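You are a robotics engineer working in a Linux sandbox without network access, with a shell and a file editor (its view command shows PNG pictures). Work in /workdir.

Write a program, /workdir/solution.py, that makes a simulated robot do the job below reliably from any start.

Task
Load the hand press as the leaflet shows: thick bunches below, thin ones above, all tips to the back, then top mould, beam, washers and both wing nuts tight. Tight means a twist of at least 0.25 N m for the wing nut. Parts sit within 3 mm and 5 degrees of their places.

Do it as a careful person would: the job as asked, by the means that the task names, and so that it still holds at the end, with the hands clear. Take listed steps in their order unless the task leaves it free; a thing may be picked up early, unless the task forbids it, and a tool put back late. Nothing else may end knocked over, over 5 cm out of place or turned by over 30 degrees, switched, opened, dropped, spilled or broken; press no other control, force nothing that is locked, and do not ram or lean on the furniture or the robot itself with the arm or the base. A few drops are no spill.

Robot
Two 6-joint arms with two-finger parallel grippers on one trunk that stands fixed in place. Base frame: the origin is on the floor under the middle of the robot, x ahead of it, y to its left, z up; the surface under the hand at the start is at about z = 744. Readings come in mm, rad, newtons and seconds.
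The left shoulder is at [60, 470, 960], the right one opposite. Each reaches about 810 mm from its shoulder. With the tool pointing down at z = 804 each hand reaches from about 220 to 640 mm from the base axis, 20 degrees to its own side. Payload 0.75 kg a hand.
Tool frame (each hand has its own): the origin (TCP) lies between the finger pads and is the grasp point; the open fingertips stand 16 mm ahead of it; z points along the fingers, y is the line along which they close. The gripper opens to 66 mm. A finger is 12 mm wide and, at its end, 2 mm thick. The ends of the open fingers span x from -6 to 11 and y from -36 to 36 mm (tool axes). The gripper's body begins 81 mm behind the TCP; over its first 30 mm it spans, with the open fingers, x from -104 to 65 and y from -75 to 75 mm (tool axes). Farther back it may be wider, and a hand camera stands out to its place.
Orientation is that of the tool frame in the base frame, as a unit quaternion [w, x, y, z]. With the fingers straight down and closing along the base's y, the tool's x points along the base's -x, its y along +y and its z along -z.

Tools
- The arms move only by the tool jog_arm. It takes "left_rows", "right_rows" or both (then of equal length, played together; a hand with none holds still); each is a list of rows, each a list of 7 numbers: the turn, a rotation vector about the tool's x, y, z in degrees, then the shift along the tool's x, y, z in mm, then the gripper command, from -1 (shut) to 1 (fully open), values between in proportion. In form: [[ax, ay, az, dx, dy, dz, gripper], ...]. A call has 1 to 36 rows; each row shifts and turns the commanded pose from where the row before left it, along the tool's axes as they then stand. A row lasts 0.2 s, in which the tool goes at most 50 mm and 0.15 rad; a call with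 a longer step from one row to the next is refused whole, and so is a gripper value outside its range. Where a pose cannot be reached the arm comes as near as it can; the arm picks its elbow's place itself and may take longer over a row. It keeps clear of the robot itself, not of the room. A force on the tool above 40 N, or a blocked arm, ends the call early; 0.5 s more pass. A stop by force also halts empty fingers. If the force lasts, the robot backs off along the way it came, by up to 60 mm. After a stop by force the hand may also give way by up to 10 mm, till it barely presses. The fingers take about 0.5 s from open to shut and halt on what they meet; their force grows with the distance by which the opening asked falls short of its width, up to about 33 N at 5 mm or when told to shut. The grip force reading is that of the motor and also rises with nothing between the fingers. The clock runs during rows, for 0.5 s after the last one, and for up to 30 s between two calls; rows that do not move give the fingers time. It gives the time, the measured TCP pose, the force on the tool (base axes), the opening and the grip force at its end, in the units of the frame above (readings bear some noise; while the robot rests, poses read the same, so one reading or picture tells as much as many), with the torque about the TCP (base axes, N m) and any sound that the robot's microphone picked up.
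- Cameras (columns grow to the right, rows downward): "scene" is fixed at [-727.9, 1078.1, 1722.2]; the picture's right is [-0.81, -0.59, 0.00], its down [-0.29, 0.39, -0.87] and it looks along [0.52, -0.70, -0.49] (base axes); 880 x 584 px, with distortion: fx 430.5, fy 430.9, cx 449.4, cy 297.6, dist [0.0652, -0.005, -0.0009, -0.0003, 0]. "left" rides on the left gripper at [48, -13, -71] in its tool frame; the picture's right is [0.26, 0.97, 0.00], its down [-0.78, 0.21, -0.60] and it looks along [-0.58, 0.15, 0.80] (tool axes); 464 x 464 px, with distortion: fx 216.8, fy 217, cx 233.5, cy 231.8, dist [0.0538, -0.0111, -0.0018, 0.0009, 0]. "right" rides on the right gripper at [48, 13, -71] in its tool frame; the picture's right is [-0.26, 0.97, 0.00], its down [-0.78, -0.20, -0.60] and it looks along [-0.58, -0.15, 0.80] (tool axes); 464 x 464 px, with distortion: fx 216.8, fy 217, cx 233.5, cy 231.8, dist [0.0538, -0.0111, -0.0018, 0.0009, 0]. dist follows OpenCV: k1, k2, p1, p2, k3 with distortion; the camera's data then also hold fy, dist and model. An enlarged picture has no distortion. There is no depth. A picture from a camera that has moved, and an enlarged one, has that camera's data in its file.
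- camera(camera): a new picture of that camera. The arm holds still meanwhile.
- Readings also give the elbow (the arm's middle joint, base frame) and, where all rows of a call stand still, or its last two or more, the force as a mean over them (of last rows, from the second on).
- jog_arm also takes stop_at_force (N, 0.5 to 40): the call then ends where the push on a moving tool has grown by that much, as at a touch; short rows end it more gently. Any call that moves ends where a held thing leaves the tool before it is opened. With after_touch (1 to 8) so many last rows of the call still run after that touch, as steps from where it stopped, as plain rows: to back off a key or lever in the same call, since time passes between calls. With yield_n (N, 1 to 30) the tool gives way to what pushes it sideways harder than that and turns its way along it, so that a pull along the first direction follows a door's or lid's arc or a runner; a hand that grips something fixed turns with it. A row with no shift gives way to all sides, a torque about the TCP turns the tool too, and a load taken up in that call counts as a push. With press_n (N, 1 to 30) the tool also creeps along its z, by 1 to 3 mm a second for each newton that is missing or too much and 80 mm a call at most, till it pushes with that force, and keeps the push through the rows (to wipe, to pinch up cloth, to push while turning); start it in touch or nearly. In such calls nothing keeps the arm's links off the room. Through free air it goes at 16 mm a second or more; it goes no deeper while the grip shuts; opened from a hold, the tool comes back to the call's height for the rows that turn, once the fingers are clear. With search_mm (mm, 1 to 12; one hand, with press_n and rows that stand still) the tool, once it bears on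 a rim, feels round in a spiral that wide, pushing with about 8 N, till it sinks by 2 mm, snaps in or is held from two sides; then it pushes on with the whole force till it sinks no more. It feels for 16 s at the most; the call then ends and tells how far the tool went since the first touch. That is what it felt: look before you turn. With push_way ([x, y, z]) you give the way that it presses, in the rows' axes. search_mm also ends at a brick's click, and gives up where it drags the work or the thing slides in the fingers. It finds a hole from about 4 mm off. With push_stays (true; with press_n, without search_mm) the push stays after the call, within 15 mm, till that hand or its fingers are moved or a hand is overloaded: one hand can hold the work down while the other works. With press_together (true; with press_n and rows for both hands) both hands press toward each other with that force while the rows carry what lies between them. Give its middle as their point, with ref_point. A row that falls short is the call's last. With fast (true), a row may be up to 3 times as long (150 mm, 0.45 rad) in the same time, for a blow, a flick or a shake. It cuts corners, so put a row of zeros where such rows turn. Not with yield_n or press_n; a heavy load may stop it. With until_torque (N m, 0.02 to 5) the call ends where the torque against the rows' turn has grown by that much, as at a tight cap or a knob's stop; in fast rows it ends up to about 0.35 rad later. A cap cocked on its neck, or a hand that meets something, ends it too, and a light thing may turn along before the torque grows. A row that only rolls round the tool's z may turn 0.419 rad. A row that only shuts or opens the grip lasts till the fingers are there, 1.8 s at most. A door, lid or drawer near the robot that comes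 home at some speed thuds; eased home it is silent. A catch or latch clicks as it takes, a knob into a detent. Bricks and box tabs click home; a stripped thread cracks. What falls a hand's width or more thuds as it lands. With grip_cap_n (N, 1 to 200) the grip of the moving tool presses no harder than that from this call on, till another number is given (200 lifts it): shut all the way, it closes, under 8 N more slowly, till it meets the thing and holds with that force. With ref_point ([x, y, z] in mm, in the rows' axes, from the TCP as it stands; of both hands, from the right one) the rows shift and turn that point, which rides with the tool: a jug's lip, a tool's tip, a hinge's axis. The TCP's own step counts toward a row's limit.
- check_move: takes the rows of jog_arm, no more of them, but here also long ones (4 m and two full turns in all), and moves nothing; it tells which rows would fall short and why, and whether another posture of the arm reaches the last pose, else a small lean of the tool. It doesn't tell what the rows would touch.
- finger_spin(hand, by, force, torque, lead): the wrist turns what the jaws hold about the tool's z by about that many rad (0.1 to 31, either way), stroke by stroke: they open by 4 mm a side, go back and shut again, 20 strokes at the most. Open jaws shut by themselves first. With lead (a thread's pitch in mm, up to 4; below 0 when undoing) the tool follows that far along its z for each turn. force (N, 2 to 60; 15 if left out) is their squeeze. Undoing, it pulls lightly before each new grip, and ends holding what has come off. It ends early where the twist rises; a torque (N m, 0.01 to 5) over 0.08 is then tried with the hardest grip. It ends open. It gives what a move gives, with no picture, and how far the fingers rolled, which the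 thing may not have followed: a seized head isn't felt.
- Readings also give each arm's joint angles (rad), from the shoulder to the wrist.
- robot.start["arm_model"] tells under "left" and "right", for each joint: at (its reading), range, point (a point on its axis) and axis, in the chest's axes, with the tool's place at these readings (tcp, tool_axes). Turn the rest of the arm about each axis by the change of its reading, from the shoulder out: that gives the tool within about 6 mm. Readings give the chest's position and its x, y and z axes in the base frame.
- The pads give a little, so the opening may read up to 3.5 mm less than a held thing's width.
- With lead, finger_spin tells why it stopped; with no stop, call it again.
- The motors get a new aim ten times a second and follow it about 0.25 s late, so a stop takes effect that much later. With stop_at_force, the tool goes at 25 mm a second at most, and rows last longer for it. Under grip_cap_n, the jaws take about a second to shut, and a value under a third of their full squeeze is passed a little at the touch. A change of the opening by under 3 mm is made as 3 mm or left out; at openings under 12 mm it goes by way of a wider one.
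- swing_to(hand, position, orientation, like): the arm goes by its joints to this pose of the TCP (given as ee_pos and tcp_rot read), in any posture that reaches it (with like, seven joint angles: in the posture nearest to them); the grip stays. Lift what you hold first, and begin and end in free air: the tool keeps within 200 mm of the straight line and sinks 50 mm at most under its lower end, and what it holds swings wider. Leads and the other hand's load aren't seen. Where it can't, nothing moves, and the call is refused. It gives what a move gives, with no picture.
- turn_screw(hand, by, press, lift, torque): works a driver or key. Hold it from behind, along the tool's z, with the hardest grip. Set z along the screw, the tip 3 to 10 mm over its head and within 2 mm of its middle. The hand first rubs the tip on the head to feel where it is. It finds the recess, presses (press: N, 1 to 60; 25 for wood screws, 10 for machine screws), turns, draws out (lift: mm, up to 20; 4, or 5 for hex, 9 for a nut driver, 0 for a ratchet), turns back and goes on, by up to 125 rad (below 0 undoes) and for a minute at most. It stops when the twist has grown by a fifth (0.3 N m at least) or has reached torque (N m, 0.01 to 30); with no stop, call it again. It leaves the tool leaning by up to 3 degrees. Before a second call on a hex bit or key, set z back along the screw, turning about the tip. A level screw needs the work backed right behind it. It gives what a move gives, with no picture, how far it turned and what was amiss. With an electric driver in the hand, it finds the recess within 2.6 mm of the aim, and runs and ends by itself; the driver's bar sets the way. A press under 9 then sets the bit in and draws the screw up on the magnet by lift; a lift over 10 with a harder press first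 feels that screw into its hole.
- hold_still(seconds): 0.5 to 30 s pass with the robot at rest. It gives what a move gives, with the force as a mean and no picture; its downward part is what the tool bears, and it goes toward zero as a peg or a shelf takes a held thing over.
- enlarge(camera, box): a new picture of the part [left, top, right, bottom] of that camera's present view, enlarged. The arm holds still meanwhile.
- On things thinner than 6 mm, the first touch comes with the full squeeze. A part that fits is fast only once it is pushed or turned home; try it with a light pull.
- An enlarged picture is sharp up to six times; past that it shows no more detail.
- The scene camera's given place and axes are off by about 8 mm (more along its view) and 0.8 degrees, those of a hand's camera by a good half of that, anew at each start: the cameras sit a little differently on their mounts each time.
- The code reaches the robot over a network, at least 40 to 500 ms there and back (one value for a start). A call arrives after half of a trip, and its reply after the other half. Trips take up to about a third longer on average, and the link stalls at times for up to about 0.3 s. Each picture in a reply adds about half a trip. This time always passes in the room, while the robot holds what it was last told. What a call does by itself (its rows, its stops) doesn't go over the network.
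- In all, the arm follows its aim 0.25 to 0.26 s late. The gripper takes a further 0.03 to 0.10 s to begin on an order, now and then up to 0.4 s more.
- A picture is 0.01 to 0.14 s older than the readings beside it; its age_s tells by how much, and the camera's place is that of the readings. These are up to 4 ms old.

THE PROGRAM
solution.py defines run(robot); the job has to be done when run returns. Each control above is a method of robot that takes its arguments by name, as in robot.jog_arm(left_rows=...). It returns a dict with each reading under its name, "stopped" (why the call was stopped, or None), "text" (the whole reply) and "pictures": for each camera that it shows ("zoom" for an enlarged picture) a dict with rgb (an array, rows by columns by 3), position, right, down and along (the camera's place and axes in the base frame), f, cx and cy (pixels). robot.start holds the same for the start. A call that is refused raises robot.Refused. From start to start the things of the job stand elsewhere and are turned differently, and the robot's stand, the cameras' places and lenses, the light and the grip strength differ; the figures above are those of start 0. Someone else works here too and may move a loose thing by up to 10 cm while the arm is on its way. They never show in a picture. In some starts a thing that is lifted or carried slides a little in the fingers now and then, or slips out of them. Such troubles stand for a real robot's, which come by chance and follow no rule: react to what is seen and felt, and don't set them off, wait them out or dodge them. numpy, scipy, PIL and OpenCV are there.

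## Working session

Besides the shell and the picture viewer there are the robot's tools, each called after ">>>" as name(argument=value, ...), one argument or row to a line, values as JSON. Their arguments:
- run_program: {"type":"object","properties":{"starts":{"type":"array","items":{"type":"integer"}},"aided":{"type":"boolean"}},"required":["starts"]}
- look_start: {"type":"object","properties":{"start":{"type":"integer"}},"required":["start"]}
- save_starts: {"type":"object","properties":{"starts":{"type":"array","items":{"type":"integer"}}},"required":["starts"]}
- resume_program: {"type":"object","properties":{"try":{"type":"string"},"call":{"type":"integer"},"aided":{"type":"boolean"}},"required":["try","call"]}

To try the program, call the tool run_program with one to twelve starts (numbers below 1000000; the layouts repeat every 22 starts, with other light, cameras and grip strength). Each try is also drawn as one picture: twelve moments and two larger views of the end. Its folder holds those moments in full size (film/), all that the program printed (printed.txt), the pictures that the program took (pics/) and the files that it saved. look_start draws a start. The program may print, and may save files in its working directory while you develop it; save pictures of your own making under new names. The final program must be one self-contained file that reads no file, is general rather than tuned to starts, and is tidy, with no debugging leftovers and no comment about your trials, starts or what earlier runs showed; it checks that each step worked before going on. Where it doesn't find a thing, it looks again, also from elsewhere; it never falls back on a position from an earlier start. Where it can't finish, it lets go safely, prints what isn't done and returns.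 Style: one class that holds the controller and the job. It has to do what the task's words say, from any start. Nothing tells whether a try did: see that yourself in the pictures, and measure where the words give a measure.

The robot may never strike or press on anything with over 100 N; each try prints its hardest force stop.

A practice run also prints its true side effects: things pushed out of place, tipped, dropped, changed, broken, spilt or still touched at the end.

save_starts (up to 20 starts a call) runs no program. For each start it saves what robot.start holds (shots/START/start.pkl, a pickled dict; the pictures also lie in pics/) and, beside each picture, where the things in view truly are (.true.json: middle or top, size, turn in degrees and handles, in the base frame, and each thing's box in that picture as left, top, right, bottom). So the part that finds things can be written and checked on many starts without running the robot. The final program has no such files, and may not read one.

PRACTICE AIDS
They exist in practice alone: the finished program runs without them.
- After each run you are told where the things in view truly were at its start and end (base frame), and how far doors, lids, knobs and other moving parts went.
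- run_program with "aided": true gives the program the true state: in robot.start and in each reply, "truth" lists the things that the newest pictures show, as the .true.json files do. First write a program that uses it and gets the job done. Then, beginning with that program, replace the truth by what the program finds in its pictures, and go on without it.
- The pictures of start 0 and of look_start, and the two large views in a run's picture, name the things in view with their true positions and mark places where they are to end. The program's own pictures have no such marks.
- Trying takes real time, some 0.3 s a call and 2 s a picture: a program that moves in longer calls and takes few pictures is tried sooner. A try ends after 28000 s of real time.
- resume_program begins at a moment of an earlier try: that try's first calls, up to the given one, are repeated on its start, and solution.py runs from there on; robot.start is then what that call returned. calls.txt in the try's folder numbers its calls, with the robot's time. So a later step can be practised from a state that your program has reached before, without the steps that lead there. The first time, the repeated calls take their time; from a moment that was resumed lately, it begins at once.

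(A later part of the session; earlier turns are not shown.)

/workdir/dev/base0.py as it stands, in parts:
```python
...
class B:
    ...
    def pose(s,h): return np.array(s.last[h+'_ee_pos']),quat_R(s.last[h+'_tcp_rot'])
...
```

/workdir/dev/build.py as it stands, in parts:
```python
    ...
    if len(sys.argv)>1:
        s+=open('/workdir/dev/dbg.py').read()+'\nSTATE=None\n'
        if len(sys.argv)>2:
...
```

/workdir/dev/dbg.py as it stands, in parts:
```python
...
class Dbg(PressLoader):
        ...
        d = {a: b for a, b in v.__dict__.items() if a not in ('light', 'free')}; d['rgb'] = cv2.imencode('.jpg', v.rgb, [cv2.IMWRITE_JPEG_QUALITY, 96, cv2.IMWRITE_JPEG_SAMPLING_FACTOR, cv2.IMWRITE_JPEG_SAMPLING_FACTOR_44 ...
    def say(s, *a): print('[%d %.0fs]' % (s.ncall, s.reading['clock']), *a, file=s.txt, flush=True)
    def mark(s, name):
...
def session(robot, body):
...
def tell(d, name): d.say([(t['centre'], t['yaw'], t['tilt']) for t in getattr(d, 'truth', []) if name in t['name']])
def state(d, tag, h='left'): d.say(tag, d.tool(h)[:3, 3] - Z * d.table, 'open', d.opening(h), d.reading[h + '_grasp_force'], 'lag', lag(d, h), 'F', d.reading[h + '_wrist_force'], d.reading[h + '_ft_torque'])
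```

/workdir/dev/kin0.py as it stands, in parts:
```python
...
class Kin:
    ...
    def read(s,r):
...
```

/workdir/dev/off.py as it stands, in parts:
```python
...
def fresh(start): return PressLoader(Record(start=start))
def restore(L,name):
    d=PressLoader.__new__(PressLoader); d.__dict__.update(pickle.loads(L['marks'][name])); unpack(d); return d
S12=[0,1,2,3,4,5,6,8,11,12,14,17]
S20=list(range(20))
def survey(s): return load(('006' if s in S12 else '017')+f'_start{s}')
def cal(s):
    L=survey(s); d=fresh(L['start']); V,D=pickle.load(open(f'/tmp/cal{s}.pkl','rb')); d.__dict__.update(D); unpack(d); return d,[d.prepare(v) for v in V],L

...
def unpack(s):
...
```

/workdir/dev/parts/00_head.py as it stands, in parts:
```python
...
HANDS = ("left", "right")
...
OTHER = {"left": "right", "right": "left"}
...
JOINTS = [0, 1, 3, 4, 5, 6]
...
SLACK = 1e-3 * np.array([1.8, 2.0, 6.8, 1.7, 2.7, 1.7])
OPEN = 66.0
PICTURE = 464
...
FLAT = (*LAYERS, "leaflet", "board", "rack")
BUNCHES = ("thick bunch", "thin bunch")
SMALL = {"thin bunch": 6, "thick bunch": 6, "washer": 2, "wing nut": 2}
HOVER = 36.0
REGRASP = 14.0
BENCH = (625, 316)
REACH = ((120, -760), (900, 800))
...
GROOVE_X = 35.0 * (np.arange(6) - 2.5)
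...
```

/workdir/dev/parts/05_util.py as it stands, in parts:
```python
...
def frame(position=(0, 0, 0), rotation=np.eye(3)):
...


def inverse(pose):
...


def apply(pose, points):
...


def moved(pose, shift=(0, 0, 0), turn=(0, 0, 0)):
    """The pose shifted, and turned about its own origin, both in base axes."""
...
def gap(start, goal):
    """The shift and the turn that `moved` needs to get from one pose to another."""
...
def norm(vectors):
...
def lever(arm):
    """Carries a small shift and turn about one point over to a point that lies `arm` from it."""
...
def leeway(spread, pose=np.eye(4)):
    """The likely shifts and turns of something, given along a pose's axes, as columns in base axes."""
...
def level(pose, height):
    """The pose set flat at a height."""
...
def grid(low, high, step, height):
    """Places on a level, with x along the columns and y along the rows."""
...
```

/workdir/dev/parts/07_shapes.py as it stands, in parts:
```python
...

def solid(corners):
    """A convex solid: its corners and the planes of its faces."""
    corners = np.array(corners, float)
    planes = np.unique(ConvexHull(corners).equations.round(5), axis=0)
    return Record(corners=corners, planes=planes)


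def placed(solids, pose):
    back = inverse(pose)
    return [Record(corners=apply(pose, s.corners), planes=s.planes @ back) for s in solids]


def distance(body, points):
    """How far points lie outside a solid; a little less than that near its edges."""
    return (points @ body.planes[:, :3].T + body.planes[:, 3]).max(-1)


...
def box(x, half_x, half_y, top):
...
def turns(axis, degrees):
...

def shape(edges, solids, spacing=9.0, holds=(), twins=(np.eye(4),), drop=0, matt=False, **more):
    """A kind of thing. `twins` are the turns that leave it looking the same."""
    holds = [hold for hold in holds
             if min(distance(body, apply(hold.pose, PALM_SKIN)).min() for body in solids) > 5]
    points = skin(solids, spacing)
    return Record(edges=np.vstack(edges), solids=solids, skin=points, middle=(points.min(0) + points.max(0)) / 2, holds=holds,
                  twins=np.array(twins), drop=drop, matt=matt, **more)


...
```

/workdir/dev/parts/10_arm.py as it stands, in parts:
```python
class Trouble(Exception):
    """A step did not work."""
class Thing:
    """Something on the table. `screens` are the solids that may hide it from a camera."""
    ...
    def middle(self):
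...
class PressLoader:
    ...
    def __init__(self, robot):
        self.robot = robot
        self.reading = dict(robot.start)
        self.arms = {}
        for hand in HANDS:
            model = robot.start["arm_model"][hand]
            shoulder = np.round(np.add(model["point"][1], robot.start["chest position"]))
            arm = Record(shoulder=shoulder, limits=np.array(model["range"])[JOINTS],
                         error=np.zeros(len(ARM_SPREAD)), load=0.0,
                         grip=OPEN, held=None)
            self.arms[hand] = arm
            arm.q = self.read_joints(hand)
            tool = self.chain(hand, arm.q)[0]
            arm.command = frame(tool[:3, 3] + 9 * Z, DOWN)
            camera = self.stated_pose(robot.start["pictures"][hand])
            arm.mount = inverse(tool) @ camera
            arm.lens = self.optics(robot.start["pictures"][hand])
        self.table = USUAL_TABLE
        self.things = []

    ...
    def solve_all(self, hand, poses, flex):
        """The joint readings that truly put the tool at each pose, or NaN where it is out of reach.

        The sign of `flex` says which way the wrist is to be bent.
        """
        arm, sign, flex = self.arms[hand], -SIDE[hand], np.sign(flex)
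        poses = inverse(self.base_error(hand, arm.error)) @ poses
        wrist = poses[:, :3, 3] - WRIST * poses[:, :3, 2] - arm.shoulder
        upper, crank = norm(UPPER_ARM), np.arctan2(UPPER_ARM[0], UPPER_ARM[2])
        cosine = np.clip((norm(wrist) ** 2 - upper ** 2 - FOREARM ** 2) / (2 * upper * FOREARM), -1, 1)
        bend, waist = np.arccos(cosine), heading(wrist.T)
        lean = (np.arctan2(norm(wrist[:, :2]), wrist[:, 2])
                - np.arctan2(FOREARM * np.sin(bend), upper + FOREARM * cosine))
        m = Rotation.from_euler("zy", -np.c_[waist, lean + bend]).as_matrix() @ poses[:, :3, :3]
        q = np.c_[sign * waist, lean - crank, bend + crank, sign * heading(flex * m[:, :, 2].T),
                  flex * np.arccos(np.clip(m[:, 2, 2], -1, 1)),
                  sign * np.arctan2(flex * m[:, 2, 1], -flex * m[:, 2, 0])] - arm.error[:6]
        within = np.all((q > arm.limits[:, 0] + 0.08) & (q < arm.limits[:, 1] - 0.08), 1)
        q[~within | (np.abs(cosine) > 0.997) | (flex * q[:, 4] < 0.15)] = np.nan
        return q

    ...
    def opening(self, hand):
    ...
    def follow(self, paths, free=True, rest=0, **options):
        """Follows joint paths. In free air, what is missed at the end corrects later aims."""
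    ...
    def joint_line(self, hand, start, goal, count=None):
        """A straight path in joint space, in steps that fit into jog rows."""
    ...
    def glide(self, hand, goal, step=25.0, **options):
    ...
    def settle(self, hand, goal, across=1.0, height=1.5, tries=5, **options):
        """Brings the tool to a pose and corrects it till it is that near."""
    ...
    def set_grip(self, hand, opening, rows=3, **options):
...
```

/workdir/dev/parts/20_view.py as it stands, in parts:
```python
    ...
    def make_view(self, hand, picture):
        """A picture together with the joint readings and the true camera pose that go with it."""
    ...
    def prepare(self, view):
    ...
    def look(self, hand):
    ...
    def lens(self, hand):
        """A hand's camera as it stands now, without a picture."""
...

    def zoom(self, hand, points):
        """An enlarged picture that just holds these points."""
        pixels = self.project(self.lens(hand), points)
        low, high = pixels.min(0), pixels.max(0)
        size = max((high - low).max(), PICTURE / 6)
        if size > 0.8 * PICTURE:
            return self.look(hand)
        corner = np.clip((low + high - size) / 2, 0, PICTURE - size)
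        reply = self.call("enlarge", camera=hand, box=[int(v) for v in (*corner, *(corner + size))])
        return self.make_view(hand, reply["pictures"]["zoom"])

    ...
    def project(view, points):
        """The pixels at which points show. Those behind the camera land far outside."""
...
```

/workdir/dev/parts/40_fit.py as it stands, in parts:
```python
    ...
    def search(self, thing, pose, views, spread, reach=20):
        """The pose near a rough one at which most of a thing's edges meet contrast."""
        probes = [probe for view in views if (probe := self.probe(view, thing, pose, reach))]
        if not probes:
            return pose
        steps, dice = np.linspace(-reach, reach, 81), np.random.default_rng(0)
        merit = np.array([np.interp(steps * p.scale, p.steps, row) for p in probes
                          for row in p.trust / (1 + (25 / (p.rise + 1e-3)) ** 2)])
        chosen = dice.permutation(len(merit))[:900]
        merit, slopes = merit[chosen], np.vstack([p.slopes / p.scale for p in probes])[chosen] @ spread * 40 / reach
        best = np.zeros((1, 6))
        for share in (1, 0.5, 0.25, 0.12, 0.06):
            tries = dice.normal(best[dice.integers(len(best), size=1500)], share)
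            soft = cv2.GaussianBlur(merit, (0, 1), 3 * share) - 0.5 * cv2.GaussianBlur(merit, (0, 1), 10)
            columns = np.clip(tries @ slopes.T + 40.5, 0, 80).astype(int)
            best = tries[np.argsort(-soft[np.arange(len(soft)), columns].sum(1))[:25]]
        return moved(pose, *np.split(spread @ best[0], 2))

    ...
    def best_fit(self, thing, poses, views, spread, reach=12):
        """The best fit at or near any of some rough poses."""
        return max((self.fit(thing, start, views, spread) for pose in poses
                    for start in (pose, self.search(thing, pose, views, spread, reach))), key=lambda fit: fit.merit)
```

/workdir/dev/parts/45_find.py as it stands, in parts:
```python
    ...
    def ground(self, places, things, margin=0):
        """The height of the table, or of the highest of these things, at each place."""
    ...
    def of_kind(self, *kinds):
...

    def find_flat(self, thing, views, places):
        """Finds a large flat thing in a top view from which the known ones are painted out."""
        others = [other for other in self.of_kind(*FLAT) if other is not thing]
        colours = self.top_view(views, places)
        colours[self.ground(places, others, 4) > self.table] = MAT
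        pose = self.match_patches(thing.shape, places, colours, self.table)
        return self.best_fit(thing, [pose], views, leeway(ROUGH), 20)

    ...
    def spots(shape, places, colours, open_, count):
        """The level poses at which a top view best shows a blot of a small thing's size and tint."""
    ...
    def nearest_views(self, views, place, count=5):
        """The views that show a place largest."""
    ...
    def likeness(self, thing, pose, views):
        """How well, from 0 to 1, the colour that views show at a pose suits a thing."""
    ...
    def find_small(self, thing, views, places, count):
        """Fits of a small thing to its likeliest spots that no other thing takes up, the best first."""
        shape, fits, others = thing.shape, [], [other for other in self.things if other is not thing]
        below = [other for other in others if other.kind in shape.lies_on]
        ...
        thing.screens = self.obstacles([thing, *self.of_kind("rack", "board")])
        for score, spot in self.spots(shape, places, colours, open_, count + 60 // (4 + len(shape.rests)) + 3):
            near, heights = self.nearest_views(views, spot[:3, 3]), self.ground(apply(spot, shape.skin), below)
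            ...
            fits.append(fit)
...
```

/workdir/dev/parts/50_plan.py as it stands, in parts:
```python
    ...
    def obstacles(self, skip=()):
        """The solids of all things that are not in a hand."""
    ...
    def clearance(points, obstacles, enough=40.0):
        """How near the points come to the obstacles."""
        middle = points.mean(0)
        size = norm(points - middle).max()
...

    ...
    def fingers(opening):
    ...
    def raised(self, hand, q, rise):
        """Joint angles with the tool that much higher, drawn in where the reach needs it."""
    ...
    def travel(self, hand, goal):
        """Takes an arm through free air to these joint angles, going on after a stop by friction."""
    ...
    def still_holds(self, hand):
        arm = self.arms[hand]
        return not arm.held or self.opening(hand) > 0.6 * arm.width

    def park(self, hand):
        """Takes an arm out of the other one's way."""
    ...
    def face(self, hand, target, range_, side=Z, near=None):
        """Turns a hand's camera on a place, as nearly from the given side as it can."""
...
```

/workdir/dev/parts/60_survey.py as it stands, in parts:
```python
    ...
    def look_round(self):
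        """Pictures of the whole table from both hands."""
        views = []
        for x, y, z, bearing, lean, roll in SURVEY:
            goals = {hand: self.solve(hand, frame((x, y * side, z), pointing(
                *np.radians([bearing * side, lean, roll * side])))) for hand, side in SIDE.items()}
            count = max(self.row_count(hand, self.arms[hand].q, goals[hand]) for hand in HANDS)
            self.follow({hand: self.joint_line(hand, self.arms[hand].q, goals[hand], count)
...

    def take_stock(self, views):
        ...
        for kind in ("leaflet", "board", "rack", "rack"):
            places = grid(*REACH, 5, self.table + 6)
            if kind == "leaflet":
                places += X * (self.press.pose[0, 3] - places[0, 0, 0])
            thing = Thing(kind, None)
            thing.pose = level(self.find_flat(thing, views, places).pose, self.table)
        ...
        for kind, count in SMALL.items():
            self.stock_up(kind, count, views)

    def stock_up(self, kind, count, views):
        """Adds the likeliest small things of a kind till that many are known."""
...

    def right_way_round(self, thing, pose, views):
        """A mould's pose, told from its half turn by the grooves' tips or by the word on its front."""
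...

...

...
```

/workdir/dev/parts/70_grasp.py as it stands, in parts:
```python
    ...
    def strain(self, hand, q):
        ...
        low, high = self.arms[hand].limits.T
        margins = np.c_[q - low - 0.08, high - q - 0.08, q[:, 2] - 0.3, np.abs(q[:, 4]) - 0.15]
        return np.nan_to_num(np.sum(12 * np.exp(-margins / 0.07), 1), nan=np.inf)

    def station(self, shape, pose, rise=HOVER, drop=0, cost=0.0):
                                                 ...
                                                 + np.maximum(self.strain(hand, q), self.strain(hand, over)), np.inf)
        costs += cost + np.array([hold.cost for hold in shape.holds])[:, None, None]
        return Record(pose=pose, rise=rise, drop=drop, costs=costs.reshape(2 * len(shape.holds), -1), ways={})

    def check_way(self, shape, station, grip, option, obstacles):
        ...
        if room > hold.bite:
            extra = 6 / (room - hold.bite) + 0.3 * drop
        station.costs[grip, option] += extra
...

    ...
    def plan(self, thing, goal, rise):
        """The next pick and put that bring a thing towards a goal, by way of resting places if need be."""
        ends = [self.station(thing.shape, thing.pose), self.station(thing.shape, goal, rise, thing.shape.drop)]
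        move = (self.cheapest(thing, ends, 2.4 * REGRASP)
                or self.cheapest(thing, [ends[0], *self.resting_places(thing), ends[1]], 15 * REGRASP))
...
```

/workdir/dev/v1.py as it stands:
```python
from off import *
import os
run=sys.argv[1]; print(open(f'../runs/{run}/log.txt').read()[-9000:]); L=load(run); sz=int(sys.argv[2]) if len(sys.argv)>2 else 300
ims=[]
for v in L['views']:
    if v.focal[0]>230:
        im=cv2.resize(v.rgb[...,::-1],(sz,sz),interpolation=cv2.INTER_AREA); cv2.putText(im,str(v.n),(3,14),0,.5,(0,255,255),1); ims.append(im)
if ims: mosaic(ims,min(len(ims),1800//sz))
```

```bash
cd /workdir/dev && python3 - <<'E'
p='parts/10_arm.py'; s=open(p).read()
s=s.replace('limits=np.array(model["range"])[JOINTS],','limits=np.array(model["range"])[JOINTS] + np.outer(SPARE, (1, -1)),')
s=s.replace("(q > arm.limits[:, 0] + 0.08) & (q < arm.limits[:, 1] - 0.08)","(q > arm.limits[:, 0]) & (q < arm.limits[:, 1])")
open(p,'w').write(s)
p='parts/00_head.py'; s=open(p).read()
s=s.replace("OPEN = 66.0","SPARE = np.array([0.05, 0.02, 0.05, 0.05, 0.04, 0.05])\nOPEN = 66.0")
open(p,'w').write(s)
p='parts/70_grasp.py'; s=open(p).read()
s=s.replace("q - low - 0.08, high - q - 0.08,","q - low, high - q,").replace("12 * np.exp(-margins / 0.07)","20 * np.exp(-margins / 0.06)")
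open(p,'w').write(s)
p='parts/07_shapes.py'; s=open(p).read()
s=s.replace("holds=holds,\n                  twins","holds=holds,\n                  size=norm(np.ptp(points, axis=0)) / 2, loose=loose, twins").replace("drop=0, matt","loose=(4, 4, 1, 0.005, 0.005, 0.02), drop=0, matt")
open(p,'w').write(s)
p='off.py'; s=open(p).read()
s=s.replace("unpack(d); return d,[d.prepare","unpack(d)\n    for h in HANDS: d.arms[h].limits=fresh(L['start']).arms[h].limits\n    return d,[d.prepare")
open(p,'w').write(s)
E
cat > parts/75_handle.py <<'E'

    # ------------------------------------------------------------------ handling things

    def refit(self, thing, views, poses=None, spread=None):
        """The fit of a thing at or near the pose that it is taken to have."""
        thing.screens = self.obstacles([thing, *self.of_kind("rack", "board")])
        spread = leeway(thing.shape.loose, thing.pose) if spread is None else spread
        return self.best_fit(thing, [thing.pose] if poses is None else poses, views, spread)

    def close_up(self, hand, thing, side=Z, near=None):
        """An enlarged picture of a thing from close by."""
        self.face(hand, thing.middle, 120 + thing.shape.size, side, near)
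        return self.zoom(hand, apply(thing.pose, thing.shape.skin), 14)

    def inspect(self, hand, thing, near=None):
        """Measures a thing from close by, after seeking it if it is not where it was. Gives the views."""
        for attempt in range(4):
            sides = [Z] if thing.kind != "wing nut" else [(-0.5, 0.5, 1), (-0.2, -0.5, 1)]
            views = [self.close_up(hand, thing, side, near) for side in sides]
            fit = self.refit(thing, views, thing.pose @ turns(Z, (0, 180) if thing.kind in BUNCHES else (0,)))
            self.say('inspect', thing.kind, fit.share, fit.met, gap(thing.pose, fit.pose)[:3])  #DBG
            if self.convincing(thing, fit):
                thing.pose = self.right_way_round(thing, fit.pose, views) if "mould" in thing.kind else fit.pose
                return views
            self.seek(hand, thing, attempt)
        raise Trouble(f"the {thing.kind} is nowhere to be seen")

    @staticmethod
    def convincing(thing, fit, part=0.3):
        return fit.share > 0.62 and fit.met > part * len(thing.shape.edges)

    def seek(self, hand, thing, attempt):
        raise Trouble("lost")

    def pick(self, thing, way, views):
        hand, hold, arm = way.hand, way.hold, self.arms[way.hand]
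        arm.grip, thing.pose = hold.wide, way.pose
        self.travel(hand, way.over)
        view = self.look(hand)
        spread = leeway(thing.shape.loose, thing.pose) / 2
        fit = self.fit(thing, thing.pose, [view], spread)
        self.say('hover', fit.share, fit.met, gap(thing.pose, fit.pose)[:3], np.degrees(np.arcsin(self.tool(hand)[2, :2])))  #DBG
        if not self.convincing(thing, fit, 0.1):
            raise Trouble(f"the {thing.kind} has moved")
        thing.pose = self.fit(thing, fit.pose, [*views, view], spread).pose
        grasp = thing.pose @ hold.pose
        self.settle(hand, moved(grasp, 16 * Z), 1.5, 4)
        self.settle(hand, grasp, 1.2, 1, 3)
        self.say('at grasp', gap(grasp, self.tool(hand)))  #DBG
        self.set_grip(hand, 0, 1, grip_cap_n=thing.shape.squeeze)
        self.say('shut', self.opening(hand), self.reading[hand + '_grasp_force'])  #DBG
        if abs(self.opening(hand) - hold.width + 1) > 3.5:
            raise Trouble(f"the fingers missed the {thing.kind}")
        arm.held, arm.width, arm.load = thing, hold.width, thing.shape.weight
        arm.hold = moved(inverse(hold.pose), (inverse(self.tool(hand)) @ grasp)[:3, 3] * (1, 0, 1))
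        self.glide(hand, moved(grasp, way.rise * Z), 8)

    def feel_hold(self, hand, views):
        """Measures how a hand holds its thing, which may have slid in the fingers."""
        arm, tool = self.arms[hand], self.tool(hand)
        arm.held.pose = tool @ arm.hold
        fit = self.refit(arm.held, views, spread=lever(arm.held.pose[:3, 3] - tool[:3, 3]) @ leeway(SLIDE, tool))
        self.say('hold', fit.share, fit.met, gap(arm.hold, inverse(tool) @ fit.pose), np.sqrt(np.diag(fit.doubt))[:3])  #DBG
        if not self.still_holds(hand):
            raise Trouble(f"the {arm.held.kind} has slipped out")
        arm.hold = inverse(tool) @ fit.pose

    def put(self, way, base):
        hand, arm = way.hand, self.arms[way.hand]
        self.travel(hand, way.over)
        views = [self.look(hand)]
        self.feel_hold(hand, views)
        goal = way.pose
        if base:
            fit = self.refit(base, views)
            self.say('base', fit.share, fit.met, gap(base.pose, fit.pose), np.sqrt(np.diag(fit.doubt))[:3], way.drop, np.degrees(np.arcsin(self.tool(hand)[2, :2])))  #DBG
            goal = fit.pose @ inverse(base.pose) @ goal
        tool = moved(goal @ inverse(arm.hold), (way.drop + 0.5) * Z)
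        self.settle(hand, moved(tool, 8 * Z), 1.5, 4)
        self.settle(hand, tool, 0.7, 1, 4)
        self.say('at put', gap(tool, self.tool(hand)))  #DBG
        arm.held.pose = moved(self.tool(hand) @ arm.hold, -way.drop * Z)
        arm.held, arm.load = None, 0.0
        self.set_grip(hand, way.hold.wide, 1, grip_cap_n=200)
        self.glide(hand, moved(tool, (HOVER - way.drop) * Z), 12)
E
cat > parts/90_job.py <<'E'

    # ------------------------------------------------------------------ the job

    def bring(self, thing, goal, base):
        """Brings a thing to a pose, in as many moves as that takes."""
        for _ in range(4):
            way = self.plan(thing, goal, HOVER).pick
            self.park(OTHER[way.hand])
            views = self.inspect(way.hand, thing, way.over)
            move = self.plan(thing, goal, HOVER)
            self.say('plan', move.pick.hand, move.cost, move.direct)  #DBG
            self.park(OTHER[move.pick.hand])
            self.pick(thing, move.pick, views)
            self.put(move.put, base if move.direct else None)
            if move.direct:
                return move.put.hand
E
python3 - <<'E'
p='/workdir/dev/parts/20_view.py'; s=open(p).read()
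s=s.replace('''    def zoom(self, hand, points):
        """An enlarged picture that just holds these points."""
        pixels = self.project(self.lens(hand), points)
''','''    def zoom(self, hand, points, margin):
        """An enlarged picture that holds these points with a margin."""
        pixels = self.project(self.lens(hand), np.vstack([points + margin * way for way in (X, -X, Y, -Y, Z, -Z)]))
''')
open(p,'w').write(s)
p='/workdir/dev/parts/00_head.py'; s=open(p).read()
s=s.replace("ROUGH =","SLIDE = (3, 0.7, 2, 0.02, 0.1, 0.02)\nROUGH =")
open(p,'w').write(s)
p='/workdir/dev/dbg.py'; s=open(p).read()
s=s.replace("s.reading['clock']), *a,","s.reading['clock']), *[round(float(x), 2) if isinstance(x, float) else x for x in a],")
open(p,'w').write(s)
E
cat > t7.py <<'E'
def body(d):
    t0=time.time()
    V=[d.make_view(h,d.robot.start['pictures'][h]) for h in HANDS]+d.look_round(); t1=time.time(); d.take_stock(V); d.mark('surveyed'); d.say(t1-t0,time.time()-t1)
    for x,th in zip(GROOVE_X[[0,5,1,4]],d.of_kind('thick bunch')):
        goal=d.press.pose@frame((x,0,36))
        h=d.bring(th,goal,d.press); th.done=True
        v=d.close_up(h,th); f=d.refit(th,[v]); g=d.refit(d.press,[v]); r=inverse(g.pose@frame((x,0,36)))@f.pose
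        d.say('RESULT',f.share,g.share,r[:3,3],np.degrees(r[[0,2],1]),time.time()-t0)
def run(robot): session(robot,body)
E
python3 build.py t7.py
```

```text
(no output)
```

>>> run_program(
  starts=[4],
  aided=true,
)

```text
start 4: the program ran to its end; ended at 108 s after 38 calls; force stops 0; side effects: none; picture: runs/018_start4/film.png
truly, at the start (base frame, mm): middle mould middle [345.0, 57.0, 749.0], turned -84.0 degrees; top mould middle [542.0, 510.0, 752.0], turned -84.0 degrees; press beam middle [382.0, 485.0, 745.0], turned -87.0 degrees; thick bunch middle [558.0, -164.0, 754.0], turned 6.0 degrees; thick bunch middle [570.0, -103.0, 746.0], turned 174.0 degrees; thick bunch middle [604.0, -417.0, 746.0], turned -158.0 degrees; thick bunch middle [569.0, -272.0, 754.0], turned 6.0 degrees; thick bunch middle [573.0, -308.0, 754.0], turned 6.0 degrees; thick bunch middle [577.0, -343.0, 754.0], turned -174.0 degrees; thin bunch middle [393.0, -470.0, 744.0], turned -46.0 degrees; thin bunch middle [364.0, -217.0, 752.0], turned 2.0 degrees; thin bunch middle [365.0, -253.0, 752.0], turned 2.0 degrees; thin bunch middle [366.0, -289.0, 752.0], turned -178.0 degrees; thin bunch middle [394.0, -127.0, 744.0], turned 176.0 degrees; thin bunch middle [368.0, -361.0, 752.0], turned 2.0 degrees; press washer middle [294.0, 384.0, 753.0], turned -85.0 degrees
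truly, at the end (base frame, mm): middle mould middle [345.0, 57.0, 749.0], turned -84.0 degrees; top mould middle [542.0, 510.0, 752.0], turned -84.0 degrees; press beam middle [382.0, 485.0, 745.0], turned -87.0 degrees; thick bunch middle [558.0, -164.0, 754.0], turned 6.0 degrees; thick bunch middle [570.0, -103.0, 746.0], turned 174.0 degrees; thick bunch middle [524.0, -410.0, 746.0], turned -164.0 degrees; thick bunch middle [569.0, -272.0, 754.0], turned 6.0 degrees; thick bunch middle [573.0, -308.0, 754.0], turned 6.0 degrees; thick bunch middle [577.0, -343.0, 754.0], turned -174.0 degrees; thin bunch middle [393.0, -470.0, 744.0], turned -46.0 degrees; thin bunch middle [364.0, -217.0, 752.0], turned 2.0 degrees; thin bunch middle [365.0, -253.0, 752.0], turned 2.0 degrees; thin bunch middle [366.0, -289.0, 752.0], turned -178.0 degrees; thin bunch middle [394.0, -127.0, 744.0], turned 176.0 degrees; thin bunch middle [368.0, -361.0, 752.0], turned 2.0 degrees; press washer middle [294.0, 384.0, 753.0], turned -85.0 degrees
le(f"the {thing.kind} has moved")
<run_path>.Trouble: the thick bunch has moved
```

```bash
cd /workdir/dev; python3 v1.py 018_start4 225
```

```text
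[32 54s] MARK surveyed
[32 54s] 35.49 41.66
[36 99s] inspect thick bunch 0.93 65 [-2.09 -1.08  4.24]
[36 99s] plan right 37.58 False
[38 108s] hover 0.0 0 [0. 0. 0.] [ 1.12 -2.47]
[38 108s] Traceback (most recent call last):
  File "solution.py", line 1471, in session
    try: body(d)
         ~~~~^^^
  File "solution.py", line 1499, in body
    h=d.bring(th,goal,d.press); th.done=True
  File "solution.py", line 1436, in bring
    self.pick(thing, move.pick, views)
    ~~~~~~~~~^^^^^^^^^^^^^^^^^^^^^^^^^
  File "solution.py", line 1382, in pick
    raise Trouble(f"the {thing.kind} has moved")
<run_path>.Trouble: the thick bunch has moved
```

View /tmp/m.png

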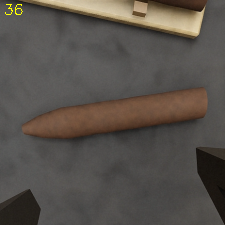

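```bash
cd /workdir/dev && python3 - <<'E'
p='parts/75_handle.py'; s=open(p).read()
s=s.replace('''    def seek(self, hand, thing, attempt):
        raise Trouble("lost")
''','''    def seek(self, hand, thing, missed):
        """Looks for a thing, first round where it was and then all over, but not where it has been missed."""
        if len(missed) == 1:
            self.face(hand, thing.middle, 230 + thing.shape.size)
            views, span = [self.look(hand)], 170 + thing.shape.size
            area = thing.middle - span, thing.middle + span
        else:
            views, area = self.look_round(), REACH
        if thing.kind in FLAT:
            thing.pose = self.find_flat(thing, views, grid(*area, 5, self.table + 22)).pose
            return
        for fit in self.find_small(thing, views, grid(*area, 2, 0), 1):
            if fit.worth > 0.08 and min(norm(apply(fit.pose, thing.shape.middle) - missed[1:] or 99)) > 10:
                thing.pose = fit.pose
                return
'''.replace("min(norm(apply(fit.pose, thing.shape.middle) - missed[1:] or 99)) > 10","all(norm(fit.pose[:3, 3] - place) > 10 for place in missed[1:])"))
s=s.replace("        for attempt in range(4):\n            sides","        missed = []\n        while len(missed) < 4:\n            sides").replace("            self.seek(hand, thing, attempt)\n","            missed.append(thing.pose[:3, 3])\n            self.seek(hand, thing, missed)\n")
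s=s.replace("arm.held, arm.width, arm.load = thing, hold.width, thing.shape.weight","arm.held, arm.way, arm.load = thing, way, thing.shape.weight")
s+='''
    def let_go(self, hand):
        """Lays back whatever a hand still holds, and lifts the hand clear."""
        arm = self.arms[hand]
        if arm.held and self.still_holds(hand):
            self.put(arm.way, None)
        arm.held, arm.load = None, 0.0
        if arm.grip == 0:
            self.set_grip(hand, min(OPEN, self.opening(hand) + 10), 1, grip_cap_n=200)
            self.follow({hand: self.joint_line(hand, arm.q, self.raised(hand, arm.q, HOVER))})
'''
open(p,'w').write(s)
p='parts/50_plan.py'; s=open(p).read(); s=s.replace("0.6 * arm.width","0.6 * arm.way.hold.width"); open(p,'w').write(s)
p='parts/60_survey.py'; s=open(p).read()
s=s.replace('''        views = []
        for x,''','''        views = []
        for hand in HANDS if self.things else ():
            self.park(hand)
            self.arms[hand].grip = OPEN
        for x,''')
a=s.index("            self.stock_up(kind"); b=s.index("    def right_way_round")
s=s[:a]+'''            fits = self.find_small(Thing(kind, None), views, grid(*REACH, 2, 0), count)
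            self.things += [Thing(kind, fit.pose) for fit in fits[:count]]

'''+s[b:]
open(p,'w').write(s)
p='parts/45_find.py'; s=open(p).read()
a=s.index("        for score, spot in self.spots(")
s=s[:a]+'''        for score, spot in self.spots(shape, places, colours, open_, count + 12):
            near, heights = self.nearest_views(views, spot[:3, 3]), self.ground(apply(spot, shape.skin), below)
            if not near or sum(fit.worth > 0.24 for fit in fits) >= count:
                continue
            spot = level(spot, np.minimum(heights, np.median(heights) + 12).mean())
            fit = self.best_fit(thing, spot @ shape.rests, near, leeway(shape.loose, spot))
            fit.worth = (score * fit.share * self.likeness(thing, fit.pose, near)
                         * fit.met / len(shape.edges) / len(near))
            fits = self.distinct(thing, sorted([*fits, fit], key=lambda fit: -fit.worth))
        return fits

    def distinct(self, thing, fits):
        """The fits that are neither another known thing nor the same as an earlier fit."""
        taken, kept = [other.middle for other in self.of_kind(*SMALL) if other is not thing], []
        for fit in fits:
            if all(distance(thing.shape.solids[0], apply(inverse(fit.pose), place)) > 3 for place in taken):
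                taken.append(apply(fit.pose, thing.shape.middle))
                kept.append(fit)
        return kept
'''
s=s.replace("if not near or sum(fit.worth > 0.24 for fit in fits) >= count:","if not near or sum(fit.worth > min(0.24, 0.25 * score) for fit in fits) >= count:")
open(p,'w').write(s)
p='parts/40_fit.py'; s=open(p).read()
a=s.index("        return max((self.fit(thing, start")
s=s[:a]+'''        starts = [poses[0], *(self.search(thing, pose, views, spread, reach) for pose in poses)]
        return max((self.fit(thing, start, views, spread) for start in starts), key=lambda fit: fit.merit)
'''
s=s.replace("size=1500","size=700").replace("[:900]","[:600]").replace("sum(1))[:25]]","sum(1))[:15]]")
open(p,'w').write(s)
E
cat > parts/90_job.py <<'E'

    # ------------------------------------------------------------------ the job

    def advance(self, thing, goal, base):
        """Makes one move that brings a thing towards a pose. Gives the hand if it has got there."""
        hand = "left" if thing.pose[1, 3] > 0 else "right"
        self.park(OTHER[hand])
        views = self.inspect(hand, thing)
        move = self.plan(thing, goal, HOVER)
        self.say('plan', move.pick.hand, move.cost, move.direct)  #DBG
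        self.park(OTHER[move.pick.hand])
        self.pick(thing, move.pick, views)
        self.put(move.put, base if move.direct else None)
        return move.direct and move.put.hand

    def bring(self, thing, goal, base):
        for _ in range(8):
            try:
                if hand := self.advance(thing, goal, base):
                    return hand
            except Trouble as trouble:
                self.say('TROUBLE', trouble)  #DBG
                for hand in HANDS:
                    self.let_go(hand)
E
cat > prof.py <<'E'
from off import *
import cProfile,pstats
cv2.setNumThreads(1)
L=survey(4); d=fresh(L['start']); V=[d.prepare(v) for v in L['views']]
def go(c,n):
    cProfile.runctx(c,globals(),{},'/tmp/prof'); st=pstats.Stats('/tmp/prof').stats
    print(' | '.join('%s %d %.1f/%.1f'%(k[2][-22:],v[0],v[2],v[3]) for k,v in sorted(st.items(),key=lambda kv:-kv[1][3])[2:n]))
go('d.take_stock(V)',26)
go('d.plan(d.of_kind("thick bunch")[0],d.press.pose@frame((-87,0,36)),HOVER)',18)
d.middle.done=True; d.middle.pose=d.press.pose@frame(36*Z)
go('d.plan(d.of_kind("thin bunch")[1],d.press.pose@frame((-87,0,62)),HOVER)',18)
E
python3 prof.py
```

```text
take_stock 1 0.0/29.3 | find_small 4 0.0/14.2 | find_flat 8 0.0/11.9 | match_patches 8 0.1/9.4 | <matchTemplate> 331 9.1/9.1 | spots 4 0.2/6.1 | best_fit 24 0.0/5.8 | <filter2D> 436 5.0/5.0 | probe 4152 0.3/4.6 | n method builtins.max> 3343 0.0/4.1 | fit 102 0.1/4.1 | <genexpr> 124 0.0/4.1 | edge_terms 3636 0.1/4.1 | top_view 12 0.5/3.4 | project 17497 1.1/3.1 | shown_edges 4152 0.2/2.7 | 'numpy.ufunc' objects> 202584 2.5/2.5 | sightings 1 0.0/2.2 | <genexpr> 100 0.0/1.7 | search 76 0.4/1.7 | norm 30121 0.0/1.4 | norm 30121 0.3/1.3 | distort 17761 0.9/1.3 | ground 80 0.6/1.3
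plan 1 0.0/6.9 | cheapest 2 0.0/6.8 | check_way 1674 0.0/6.7 | arm_room 6004 0.1/5.8 | clearance 18024 0.3/4.4 | distance 772526 1.9/3.9 | <genexpr> 3831 0.0/2.4 | umpy.ndarray' objects> 790606 0.2/2.1 | 'numpy.ufunc' objects> 952934 2.0/2.0 | _amax 790606 0.1/1.9 | solve_all 5236 0.4/0.9 | solve 5124 0.0/0.8 | chain 12008 0.2/0.4 | tool_at 6004 0.0/0.3 | norm 39736 0.0/0.3 | norm 39736 0.1/0.3
plan 1 0.0/4.2 | cheapest 2 0.0/3.8 | check_way 761 0.0/3.8 | arm_room 3248 0.1/3.3 | clearance 10448 0.2/2.7 | distance 455906 1.1/2.4 | <genexpr> 2049 0.0/1.3 | umpy.ndarray' objects> 466454 0.1/1.3 | 'numpy.ufunc' objects> 566181 1.3/1.3 | _amax 466454 0.1/1.2 | solve_all 2843 0.3/0.6 | solve 2643 0.0/0.4 | resting_places 1 0.0/0.4 | chain 6496 0.1/0.2 | <genexpr> 59 0.0/0.2 | tool_at 3248 0.0/0.2
```

```bash
cd /workdir/dev && python3 - <<'E'
p='parts/07_shapes.py'; s=open(p).read()
s=s.replace('''def solid(corners):
    """A convex solid: its corners and the planes of its faces."""
    corners = np.array(corners, float)
    planes = np.unique(ConvexHull(corners).equations.round(5), axis=0)
    return Record(corners=corners, planes=planes)
''','''def solid(corners, planes=None):
    """A convex solid: its corners, the planes of its faces, and the box round it."""
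    corners = np.array(corners, float)
    if planes is None:
        planes = np.unique(ConvexHull(corners).equations.round(5), axis=0)
    return Record(corners=corners, planes=planes, bounds=np.concatenate([corners.min(0), -corners.max(0)]))
''').replace("[Record(corners=apply(pose, s.corners), planes=s.planes @ back) for","[solid(apply(pose, s.corners), s.planes @ back) for")
s=s.replace("return (points @ body.planes[:, :3].T + body.planes[:, 3]).max(-1)","return (body.planes[:, :3] @ np.atleast_2d(points).T + body.planes[:, 3:]).max(0)")
open(p,'w').write(s)
p='parts/50_plan.py'; s=open(p).read()
a=s.index("        middle = points.mean(0)"); b=s.index("    @staticmethod\n    def hand_solids")
s=s[:a]+'''        gaps = ([body.bounds for body in obstacles] - np.r_[points.max(0), -points.min(0)]).max(1)
        for k in np.argsort(gaps):
            if gaps[k] > max(enough, 0):
                break
            enough = min(enough, distance(obstacles[k], points).min())
        return enough

'''+s[b:]
open(p,'w').write(s)
p='parts/70_grasp.py'; s=open(p).read()
s=s.replace("extra = 6 / (room - hold.bite) + 0.3 * drop","extra = 6 / (room - hold.bite) + 0.3 * drop - CRAMP").replace("costs += cost +","costs += cost + CRAMP +").replace("2.4 * REGRASP","3 * REGRASP")
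open(p,'w').write(s)
p='parts/00_head.py'; s=open(p).read(); s=s.replace("REGRASP = 14.0","REGRASP = 14.0\nCRAMP = 4.5"); open(p,'w').write(s)
p='parts/60_survey.py'; s=open(p).read(); s=s.replace("views, grid(*REACH, 2, 0), count)","views, self.bench_grid(2.5), count)")
s=s.replace('''            places = grid(*REACH, 5, self.table + 6)
            if kind == "leaflet":
                places += X * (self.press.pose[0, 3] - places[0, 0, 0])
''','''            places = self.bench_grid(6)
            if kind == "leaflet":
                places = grid((0, -400), (500, 400), 6, 6) + self.press.pose[:3, 3]
''')
open(p,'w').write(s)
p='parts/45_find.py'; s=open(p).read()
s=s.replace('''    def find_flat(''','''    def bench_grid(self, step, middle=np.zeros(3), span=np.inf):
        """A grid just over the bench, or over its part round a place."""
        corners = apply(self.press.pose, box(0, *BENCH, 1).corners)
        return grid(np.maximum(corners.min(0) - 30, middle - span), np.minimum(corners.max(0) + 30, middle + span),
                    step, self.table + 10)

    def find_flat(''').replace("apply(inverse(fit.pose), place)) > 3","apply(inverse(fit.pose), place))[0] > 3")
open(p,'w').write(s)
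p='parts/75_handle.py'; s=open(p).read()
s=s.replace("            area = thing.middle - span, thing.middle + span\n","").replace("views, area = self.look_round(), REACH","views, span = self.look_round(), np.inf").replace("grid(*area, 5, self.table + 22)","self.bench_grid(5, thing.middle, span) + 12 * Z").replace("grid(*area, 2, 0)","self.bench_grid(2, thing.middle, span)")
open(p,'w').write(s)
E
python3 prof.py; python3 build.py t7.py
```

```text
take_stock 1 0.0/24.0 | find_small 4 0.0/10.4 | find_flat 8 0.0/10.4 | match_patches 8 0.1/8.1 | <matchTemplate> 331 7.8/7.8 | best_fit 24 0.0/5.6 | probe 4152 0.3/4.5 | spots 4 0.1/4.2 | n method builtins.max> 3344 0.0/4.0 | fit 102 0.1/4.0 | <genexpr> 124 0.0/4.0 | edge_terms 3636 0.1/4.0 | <filter2D> 436 3.6/3.6 | shown_edges 4152 0.2/2.7 | sightings 1 0.0/2.3 | project 17500 0.8/2.2 | top_view 12 0.3/2.0 | 'numpy.ufunc' objects> 224815 1.8/1.8 | <genexpr> 100 0.0/1.6 | search 76 0.4/1.6 | features 22 0.0/1.2 | v2.Feature2D' objects> 22 1.2/1.2 | match 231 0.2/1.1 | hidden 4152 0.8/1.1
plan 1 0.0/0.1 | station 14 0.0/0.1 | resting_places 1 0.0/0.1 | solve_all 138 0.1/0.1 | <genexpr> 168 0.0/0.1 | cheapest 2 0.0/0.0 | check_way 6 0.0/0.0 | 'numpy.ufunc' objects> 1760 0.0/0.0 | arm_room 30 0.0/0.0 | strain 112 0.0/0.0 | __getitem__ 495 0.0/0.0 | clearance 102 0.0/0.0 | norm 444 0.0/0.0 | norm 444 0.0/0.0 | umpy.ndarray' objects> 526 0.0/0.0 | _amax 526 0.0/0.0
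plan 1 0.0/0.3 | resting_places 1 0.0/0.2 | station 25 0.0/0.2 | <genexpr> 300 0.0/0.1 | solve_all 211 0.1/0.1 | <genexpr> 59 0.0/0.1 | clearance 749 0.0/0.1 | 'numpy.ufunc' objects> 8626 0.0/0.0 | distance 2413 0.0/0.0 | __getitem__ 1374 0.0/0.0 | umpy.ndarray' objects> 4128 0.0/0.0 | strain 200 0.0/0.0 | _amax 4128 0.0/0.0 | cheapest 2 0.0/0.0 | norm 651 0.0/0.0 | norm 651 0.0/0.0
```

>>> run_program(
  starts=[4,7],
  aided=true,
)

```text
start 4: the program ran to its end; ended at 366 s after 198 calls; force stops 0; side effects: none; picture: runs/019_start4/film.png
truly, at the start (base frame, mm): middle mould middle [345.0, 57.0, 749.0], turned -84.0 degrees; top mould middle [542.0, 510.0, 752.0], turned -84.0 degrees; press beam middle [382.0, 485.0, 745.0], turned -87.0 degrees; thick bunch middle [558.0, -164.0, 754.0], turned 6.0 degrees; thick bunch middle [570.0, -103.0, 746.0], turned 174.0 degrees; thick bunch middle [604.0, -417.0, 746.0], turned -158.0 degrees; thick bunch middle [569.0, -272.0, 754.0], turned 6.0 degrees; thick bunch middle [573.0, -308.0, 754.0], turned 6.0 degrees; thick bunch middle [577.0, -343.0, 754.0], turned -174.0 degrees; thin bunch middle [393.0, -470.0, 744.0], turned -46.0 degrees; thin bunch middle [364.0, -217.0, 752.0], turned 2.0 degrees; thin bunch middle [365.0, -253.0, 752.0], turned 2.0 degrees; thin bunch middle [366.0, -289.0, 752.0], turned -178.0 degrees; thin bunch middle [394.0, -127.0, 744.0], turned 176.0 degrees; thin bunch middle [368.0, -361.0, 752.0], turned 2.0 degrees; press washer middle [294.0, 384.0, 753.0], turned -85.0 degrees
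truly, at the end (base frame, mm): middle mould middle [344.0, 58.0, 749.0], turned -84.0 degrees; top mould middle [542.0, 510.0, 752.0], turned -84.0 degrees; press beam middle [382.0, 485.0, 745.0], turned -87.0 degrees; thick bunch middle [558.0, -164.0, 754.0], turned 6.0 degrees; thick bunch middle [570.0, -103.0, 746.0], turned 174.0 degrees; thick bunch middle [534.0, 167.0, 771.0], turned 6.0 degrees; thick bunch middle [572.0, -272.0, 754.0], turned 6.0 degrees; thick bunch middle [573.0, -307.0, 754.0], turned 6.0 degrees; thick bunch middle [577.0, -343.0, 754.0], turned -174.0 degrees; thin bunch middle [393.0, -470.0, 744.0], turned -46.0 degrees; thin bunch middle [364.0, -217.0, 752.0], turned 2.0 degrees; thin bunch middle [365.0, -253.0, 752.0], turned 2.0 degrees; thin bunch middle [366.0, -289.0, 752.0], turned -178.0 degrees; thin bunch middle [394.0, -127.0, 744.0], turned 176.0 degrees; thin bunch middle [368.0, -361.0, 752.0], turned 2.0 degrees; press washer middle [294.0, 384.0, 753.0], turned -85.0 degrees
elf.arm_solids(OTHER[hand])
                     ~~~~~~~~~^^^^^^
KeyError: None

start 7: the program ran to its end; ended at 413 s after 199 calls; force stops 0; side effects: none; picture: runs/019_start7/film.png
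truly, at the start (base frame, mm): middle mould middle [362.0, 120.0, 746.0], turned 95.0 degrees; top mould middle [669.0, 509.0, 750.0], turned -169.0 degrees; press beam middle [445.0, 495.0, 743.0], turned -75.0 degrees; thick bunch middle [534.0, -129.0, 751.0], turned 8.0 degrees; thick bunch middle [539.0, -165.0, 751.0], turned 8.0 degrees; thick bunch middle [544.0, -200.0, 751.0], turned -172.0 degrees; thick bunch middle [510.0, -411.0, 743.0], turned 158.0 degrees; thick bunch middle [553.0, -272.0, 751.0], turned 8.0 degrees; thick bunch middle [716.0, -243.0, 743.0], turned 20.0 degrees; thin bunch middle [367.0, -115.0, 749.0], turned -177.0 degrees; thin bunch middle [368.0, -151.0, 749.0], turned 3.0 degrees; thin bunch middle [370.0, -187.0, 749.0], turned 3.0 degrees; thin bunch middle [372.0, -223.0, 749.0], turned -177.0 degrees; thin bunch middle [341.0, -411.0, 741.0], turned 143.0 degrees; thin bunch middle [375.0, -295.0, 749.0], turned 3.0 degrees; press washer middle [280.0, 405.0, 750.0], turned -94.0 degrees
truly, at the end (base frame, mm): middle mould middle [362.0, 119.0, 746.0], turned 95.0 degrees; top mould middle [669.0, 509.0, 750.0], turned -169.0 degrees; press beam middle [445.0, 495.0, 743.0], turned -75.0 degrees; thick bunch middle [534.0, -129.0, 752.0], turned 8.0 degrees; thick bunch middle [543.0, -165.0, 751.0], turned 8.0 degrees; thick bunch middle [543.0, -201.0, 752.0], turned -172.0 degrees; thick bunch middle [510.0, -411.0, 743.0], turned 158.0 degrees; thick bunch middle [553.0, -272.0, 752.0], turned 8.0 degrees; thick bunch middle [534.0, 215.0, 773.0], turned 4.0 degrees; thin bunch middle [367.0, -115.0, 749.0], turned -177.0 degrees; thin bunch middle [368.0, -151.0, 749.0], turned 3.0 degrees; thin bunch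 middle [370.0, -187.0, 749.0], turned 3.0 degrees; thin bunch middle [372.0, -223.0, 749.0], turned -177.0 degrees; thin bunch middle [341.0, -411.0, 741.0], turned 143.0 degrees; thin bunch middle [375.0, -295.0, 749.0], turned 3.0 degrees; press washer middle [280.0, 405.0, 750.0], turned -94.0 degrees
elf.arm_solids(OTHER[hand])
                     ~~~~~~~~~^^^^^^
KeyError: None
```

```bash
cd /workdir/dev; python3 v1.py 019_start4 225
```

```text
[32 54s] MARK surveyed
[32 54s] 31.17 22.86
[35 84s] inspect thick bunch 1.0 62 [-2.26 -0.95  4.09]
[35 84s] plan right 38.95 False
[37 90s] hover 0.96 52 [-0.56 -0.49 -2.16] [-1.2  -3.85]
[40 94s] at grasp [-0.3   0.03 -0.25  0.    0.   -0.  ]
[41 95s] shut 19.9 5.6
[44 104s] hold 0.78 31 [ 2.46 -0.19  1.1   0.   -0.05  0.  ] [2.12 0.33 0.77]
[49 110s] at put [ 0.42  0.85  0.07  0.   -0.    0.  ]
[54 124s] inspect thick bunch 0.9 63 [ 0.4  -0.67  3.39]
[54 124s] plan left 20.25 True
[56 126s] hover 0.73 51 [ 2.15  0.05 -1.27] [11.6  -1.99]
[59 130s] at grasp [ 0.45  0.33 -0.28  0.    0.    0.  ]
[60 131s] shut 19.9 3.7
[63 136s] hold 0.6 30 [-1.58 -0.63 -2.99  0.01  0.01  0.  ] [2.06 0.38 0.99]
[63 136s] base 0.83 87 [ 0.02 -0.05 -0.03  0.   -0.   -0.  ] [0.39 0.36 0.35] 8 [13.91 -9.66]
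[68 142s] at put [ 0.23 -1.12  1.68  0.   -0.    0.  ]
[72 146s] RESULT 0.77 0.97 [-0.56  3.36  8.52] [ 0.19 -5.12] 105.6
[75 156s] inspect thick bunch 0.81 52 [2.19 0.84 2.36]
[75 156s] plan right 21.74 True
[78 169s] hover 0.9 63 [ 0.09  0.14 -2.13] [29.93  3.08]
[81 173s] at grasp [-0.01  0.36 -0.2   0.    0.    0.  ]
[82 174s] shut 19.9 6.4
[83 176s] TROUBLE no free way for the arm
[85 178s] hold 0.86 50 [-0.7   0.21 -0.55 -0.    0.03  0.01] [0.75 0.3  0.38]
[87 180s] at put [ 0.29 -0.08 -0.22 -0.   -0.    0.  ]
[91 189s] inspect thick bunch 0.87 61 [-0.11  0.05 -1.28]
[91 189s] plan right 22.06 True
[93 195s] hover 0.87 61 [ 0.17  0.25 -1.09] [32.56  5.4 ]
[95 197s] at grasp [-0.21  0.14  0.6   0.   -0.   -0.  ]
[96 199s] shut 19.9 6.6
[97 200s] TROUBLE no free way for the arm
[99 202s] hold 0.86 50 [-0.51  0.08 -0.51  0.02  0.04  0.02] [0.72 0.3  0.41]
[104 208s] at put [ 0.57  0.29  0.5   0.   -0.   -0.  ]
[108 216s] inspect thick bunch 0.87 61 [ 0.57 -0.4  -1.51]
[108 216s] plan right 21.97 True
[110 222s] hover 0.87 61 [ 0.15  0.24 -0.61] [30.98  5.29]
[112 224s] at grasp [ 1.13 -0.14  0.9   0.   -0.    0.  ]
[113 226s] shut 19.9 6.8
[114 228s] TROUBLE no free way for the arm
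[116 229s] hold 0.86 49 [-0.74 -0.08  0.26 -0.    0.04  0.  ] [0.76 0.3  0.38]
[118 232s] at put [-0.66 -0.04  0.69  0.    0.   -0.01]
[122 240s] inspect thick bunch 0.87 61 [ 0.21 -0.1  -1.2 ]
[122 240s] plan right 21.98 True
[124 246s] hover 0.9 63 [ 0.5   0.46 -0.62] [30.94  4.64]
[128 251s] at grasp [-0.19  0.29 -0.36 -0.    0.    0.  ]
[129 252s] shut 19.9 6.4
[130 254s] TROUBLE no free way for the arm
[132 256s] hold 0.86 49 [-0.59 -0.21 -0.15 -0.    0.02  0.01] [0.73 0.3  0.38]
[135 259s] at put [ 0.07  0.54 -0.1   0.    0.   -0.  ]
[139 268s] inspect thick bunch 0.88 60 [ 0.99 -0.19  0.34]
[139 268s] plan right 22.06 True
[141 274s] hover 0.91 64 [ 0.27  0.35 -1.27] [29.98  9.37]
[144 278s] at grasp [-0.65  0.08 -0.63 -0.    0.    0.  ]
[145 279s] shut 19.9 6.9
[146 281s] TROUBLE no free way for the arm
[148 282s] hold 0.84 49 [-0.98  0.02 -0.5  -0.    0.05  0.  ] [0.77 0.3  0.38]
[150 285s] at put [ 0.48 -0.3   0.2  -0.    0.   -0.01]
[154 294s] inspect thick bunch 0.86 59 [ 0.49  0.13 -0.67]
[154 294s] plan right 21.82 True
[156 300s] hover 0.87 61 [ 0.35  0.23 -1.26] [29.91  5.43]
[158 303s] at grasp [-0.32  0.04  0.6   0.    0.    0.  ]
[159 304s] shut 19.9 6.3
[160 306s] TROUBLE no free way for the arm
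[162 307s] hold 0.88 50 [-0.1  -0.19  0.41 -0.    0.02  0.01] [0.74 0.3  0.37]
[165 311s] at put [ 0.22 -0.62 -0.26  0.    0.    0.  ]
[169 320s] inspect thick bunch 0.88 61 [-0.71  1.56 -1.06]
[169 320s] plan right 22.04 True
[171 326s] hover 0.91 64 [ 0.15  0.49 -0.45] [31.66  7.06]
[175 330s] at grasp [ 0.04 -0.02  0.52 -0.   -0.    0.  ]
[176 332s] shut 19.9 7.7
[177 334s] TROUBLE no free way for the arm
[179 335s] hold 0.86 49 [-0.04 -0.18 -0.09  0.    0.02  0.  ] [0.74 0.3  0.39]
[182 339s] at put [ 0.52  0.13  0.13  0.    0.   -0.  ]
[186 348s] inspect thick bunch 0.9 63 [-0.73  0.4  -1.04]
[186 348s] plan right 22.26 True
[188 354s] hover 0.93 65 [ 0.28 -0.08 -0.37] [33.19  4.79]
[190 356s] at grasp [ 0.22  1.05  0.81  0.   -0.    0.  ]
[191 358s] shut 19.9 7.2
[192 359s] TROUBLE no free way for the arm
[194 361s] hold 0.91 52 [ 0.51 -0.12 -0.31 -0.01  0.    0.  ] [0.72 0.3  0.41]
[196 364s] at put [-0.59 -0.34  0.4   0.    0.    0.  ]
[198 366s] Traceback (most recent call last):
  File "solution.py", line 1516, in session
    try: body(d)
         ~~~~^^^
  File "solution.py", line 1545, in body
    v=d.close_up(h,th); f=d.refit(th,[v]); g=d.refit(d.press,[v]); r=inverse(g.pose@frame((x,0,36)))@f.pose
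  File "solution.py", line 1363, in close_up
    self.face(hand, thing.middle, 120 + thing.shape.size, side, near)
    ~~~~~~~~~^^^^^^^^^^^^^^^^^^^^^^^^^^^^^^^^^^^^^^^^^^^^^^^^^^^^^^^^
  File "solution.py", line 1196, in face
    arm, obstacles = self.arms[hand], self.obstacles() + self.arm_solids(OTHER[hand])
                     ~~~~~~~~~^^^^^^
KeyError: None
```

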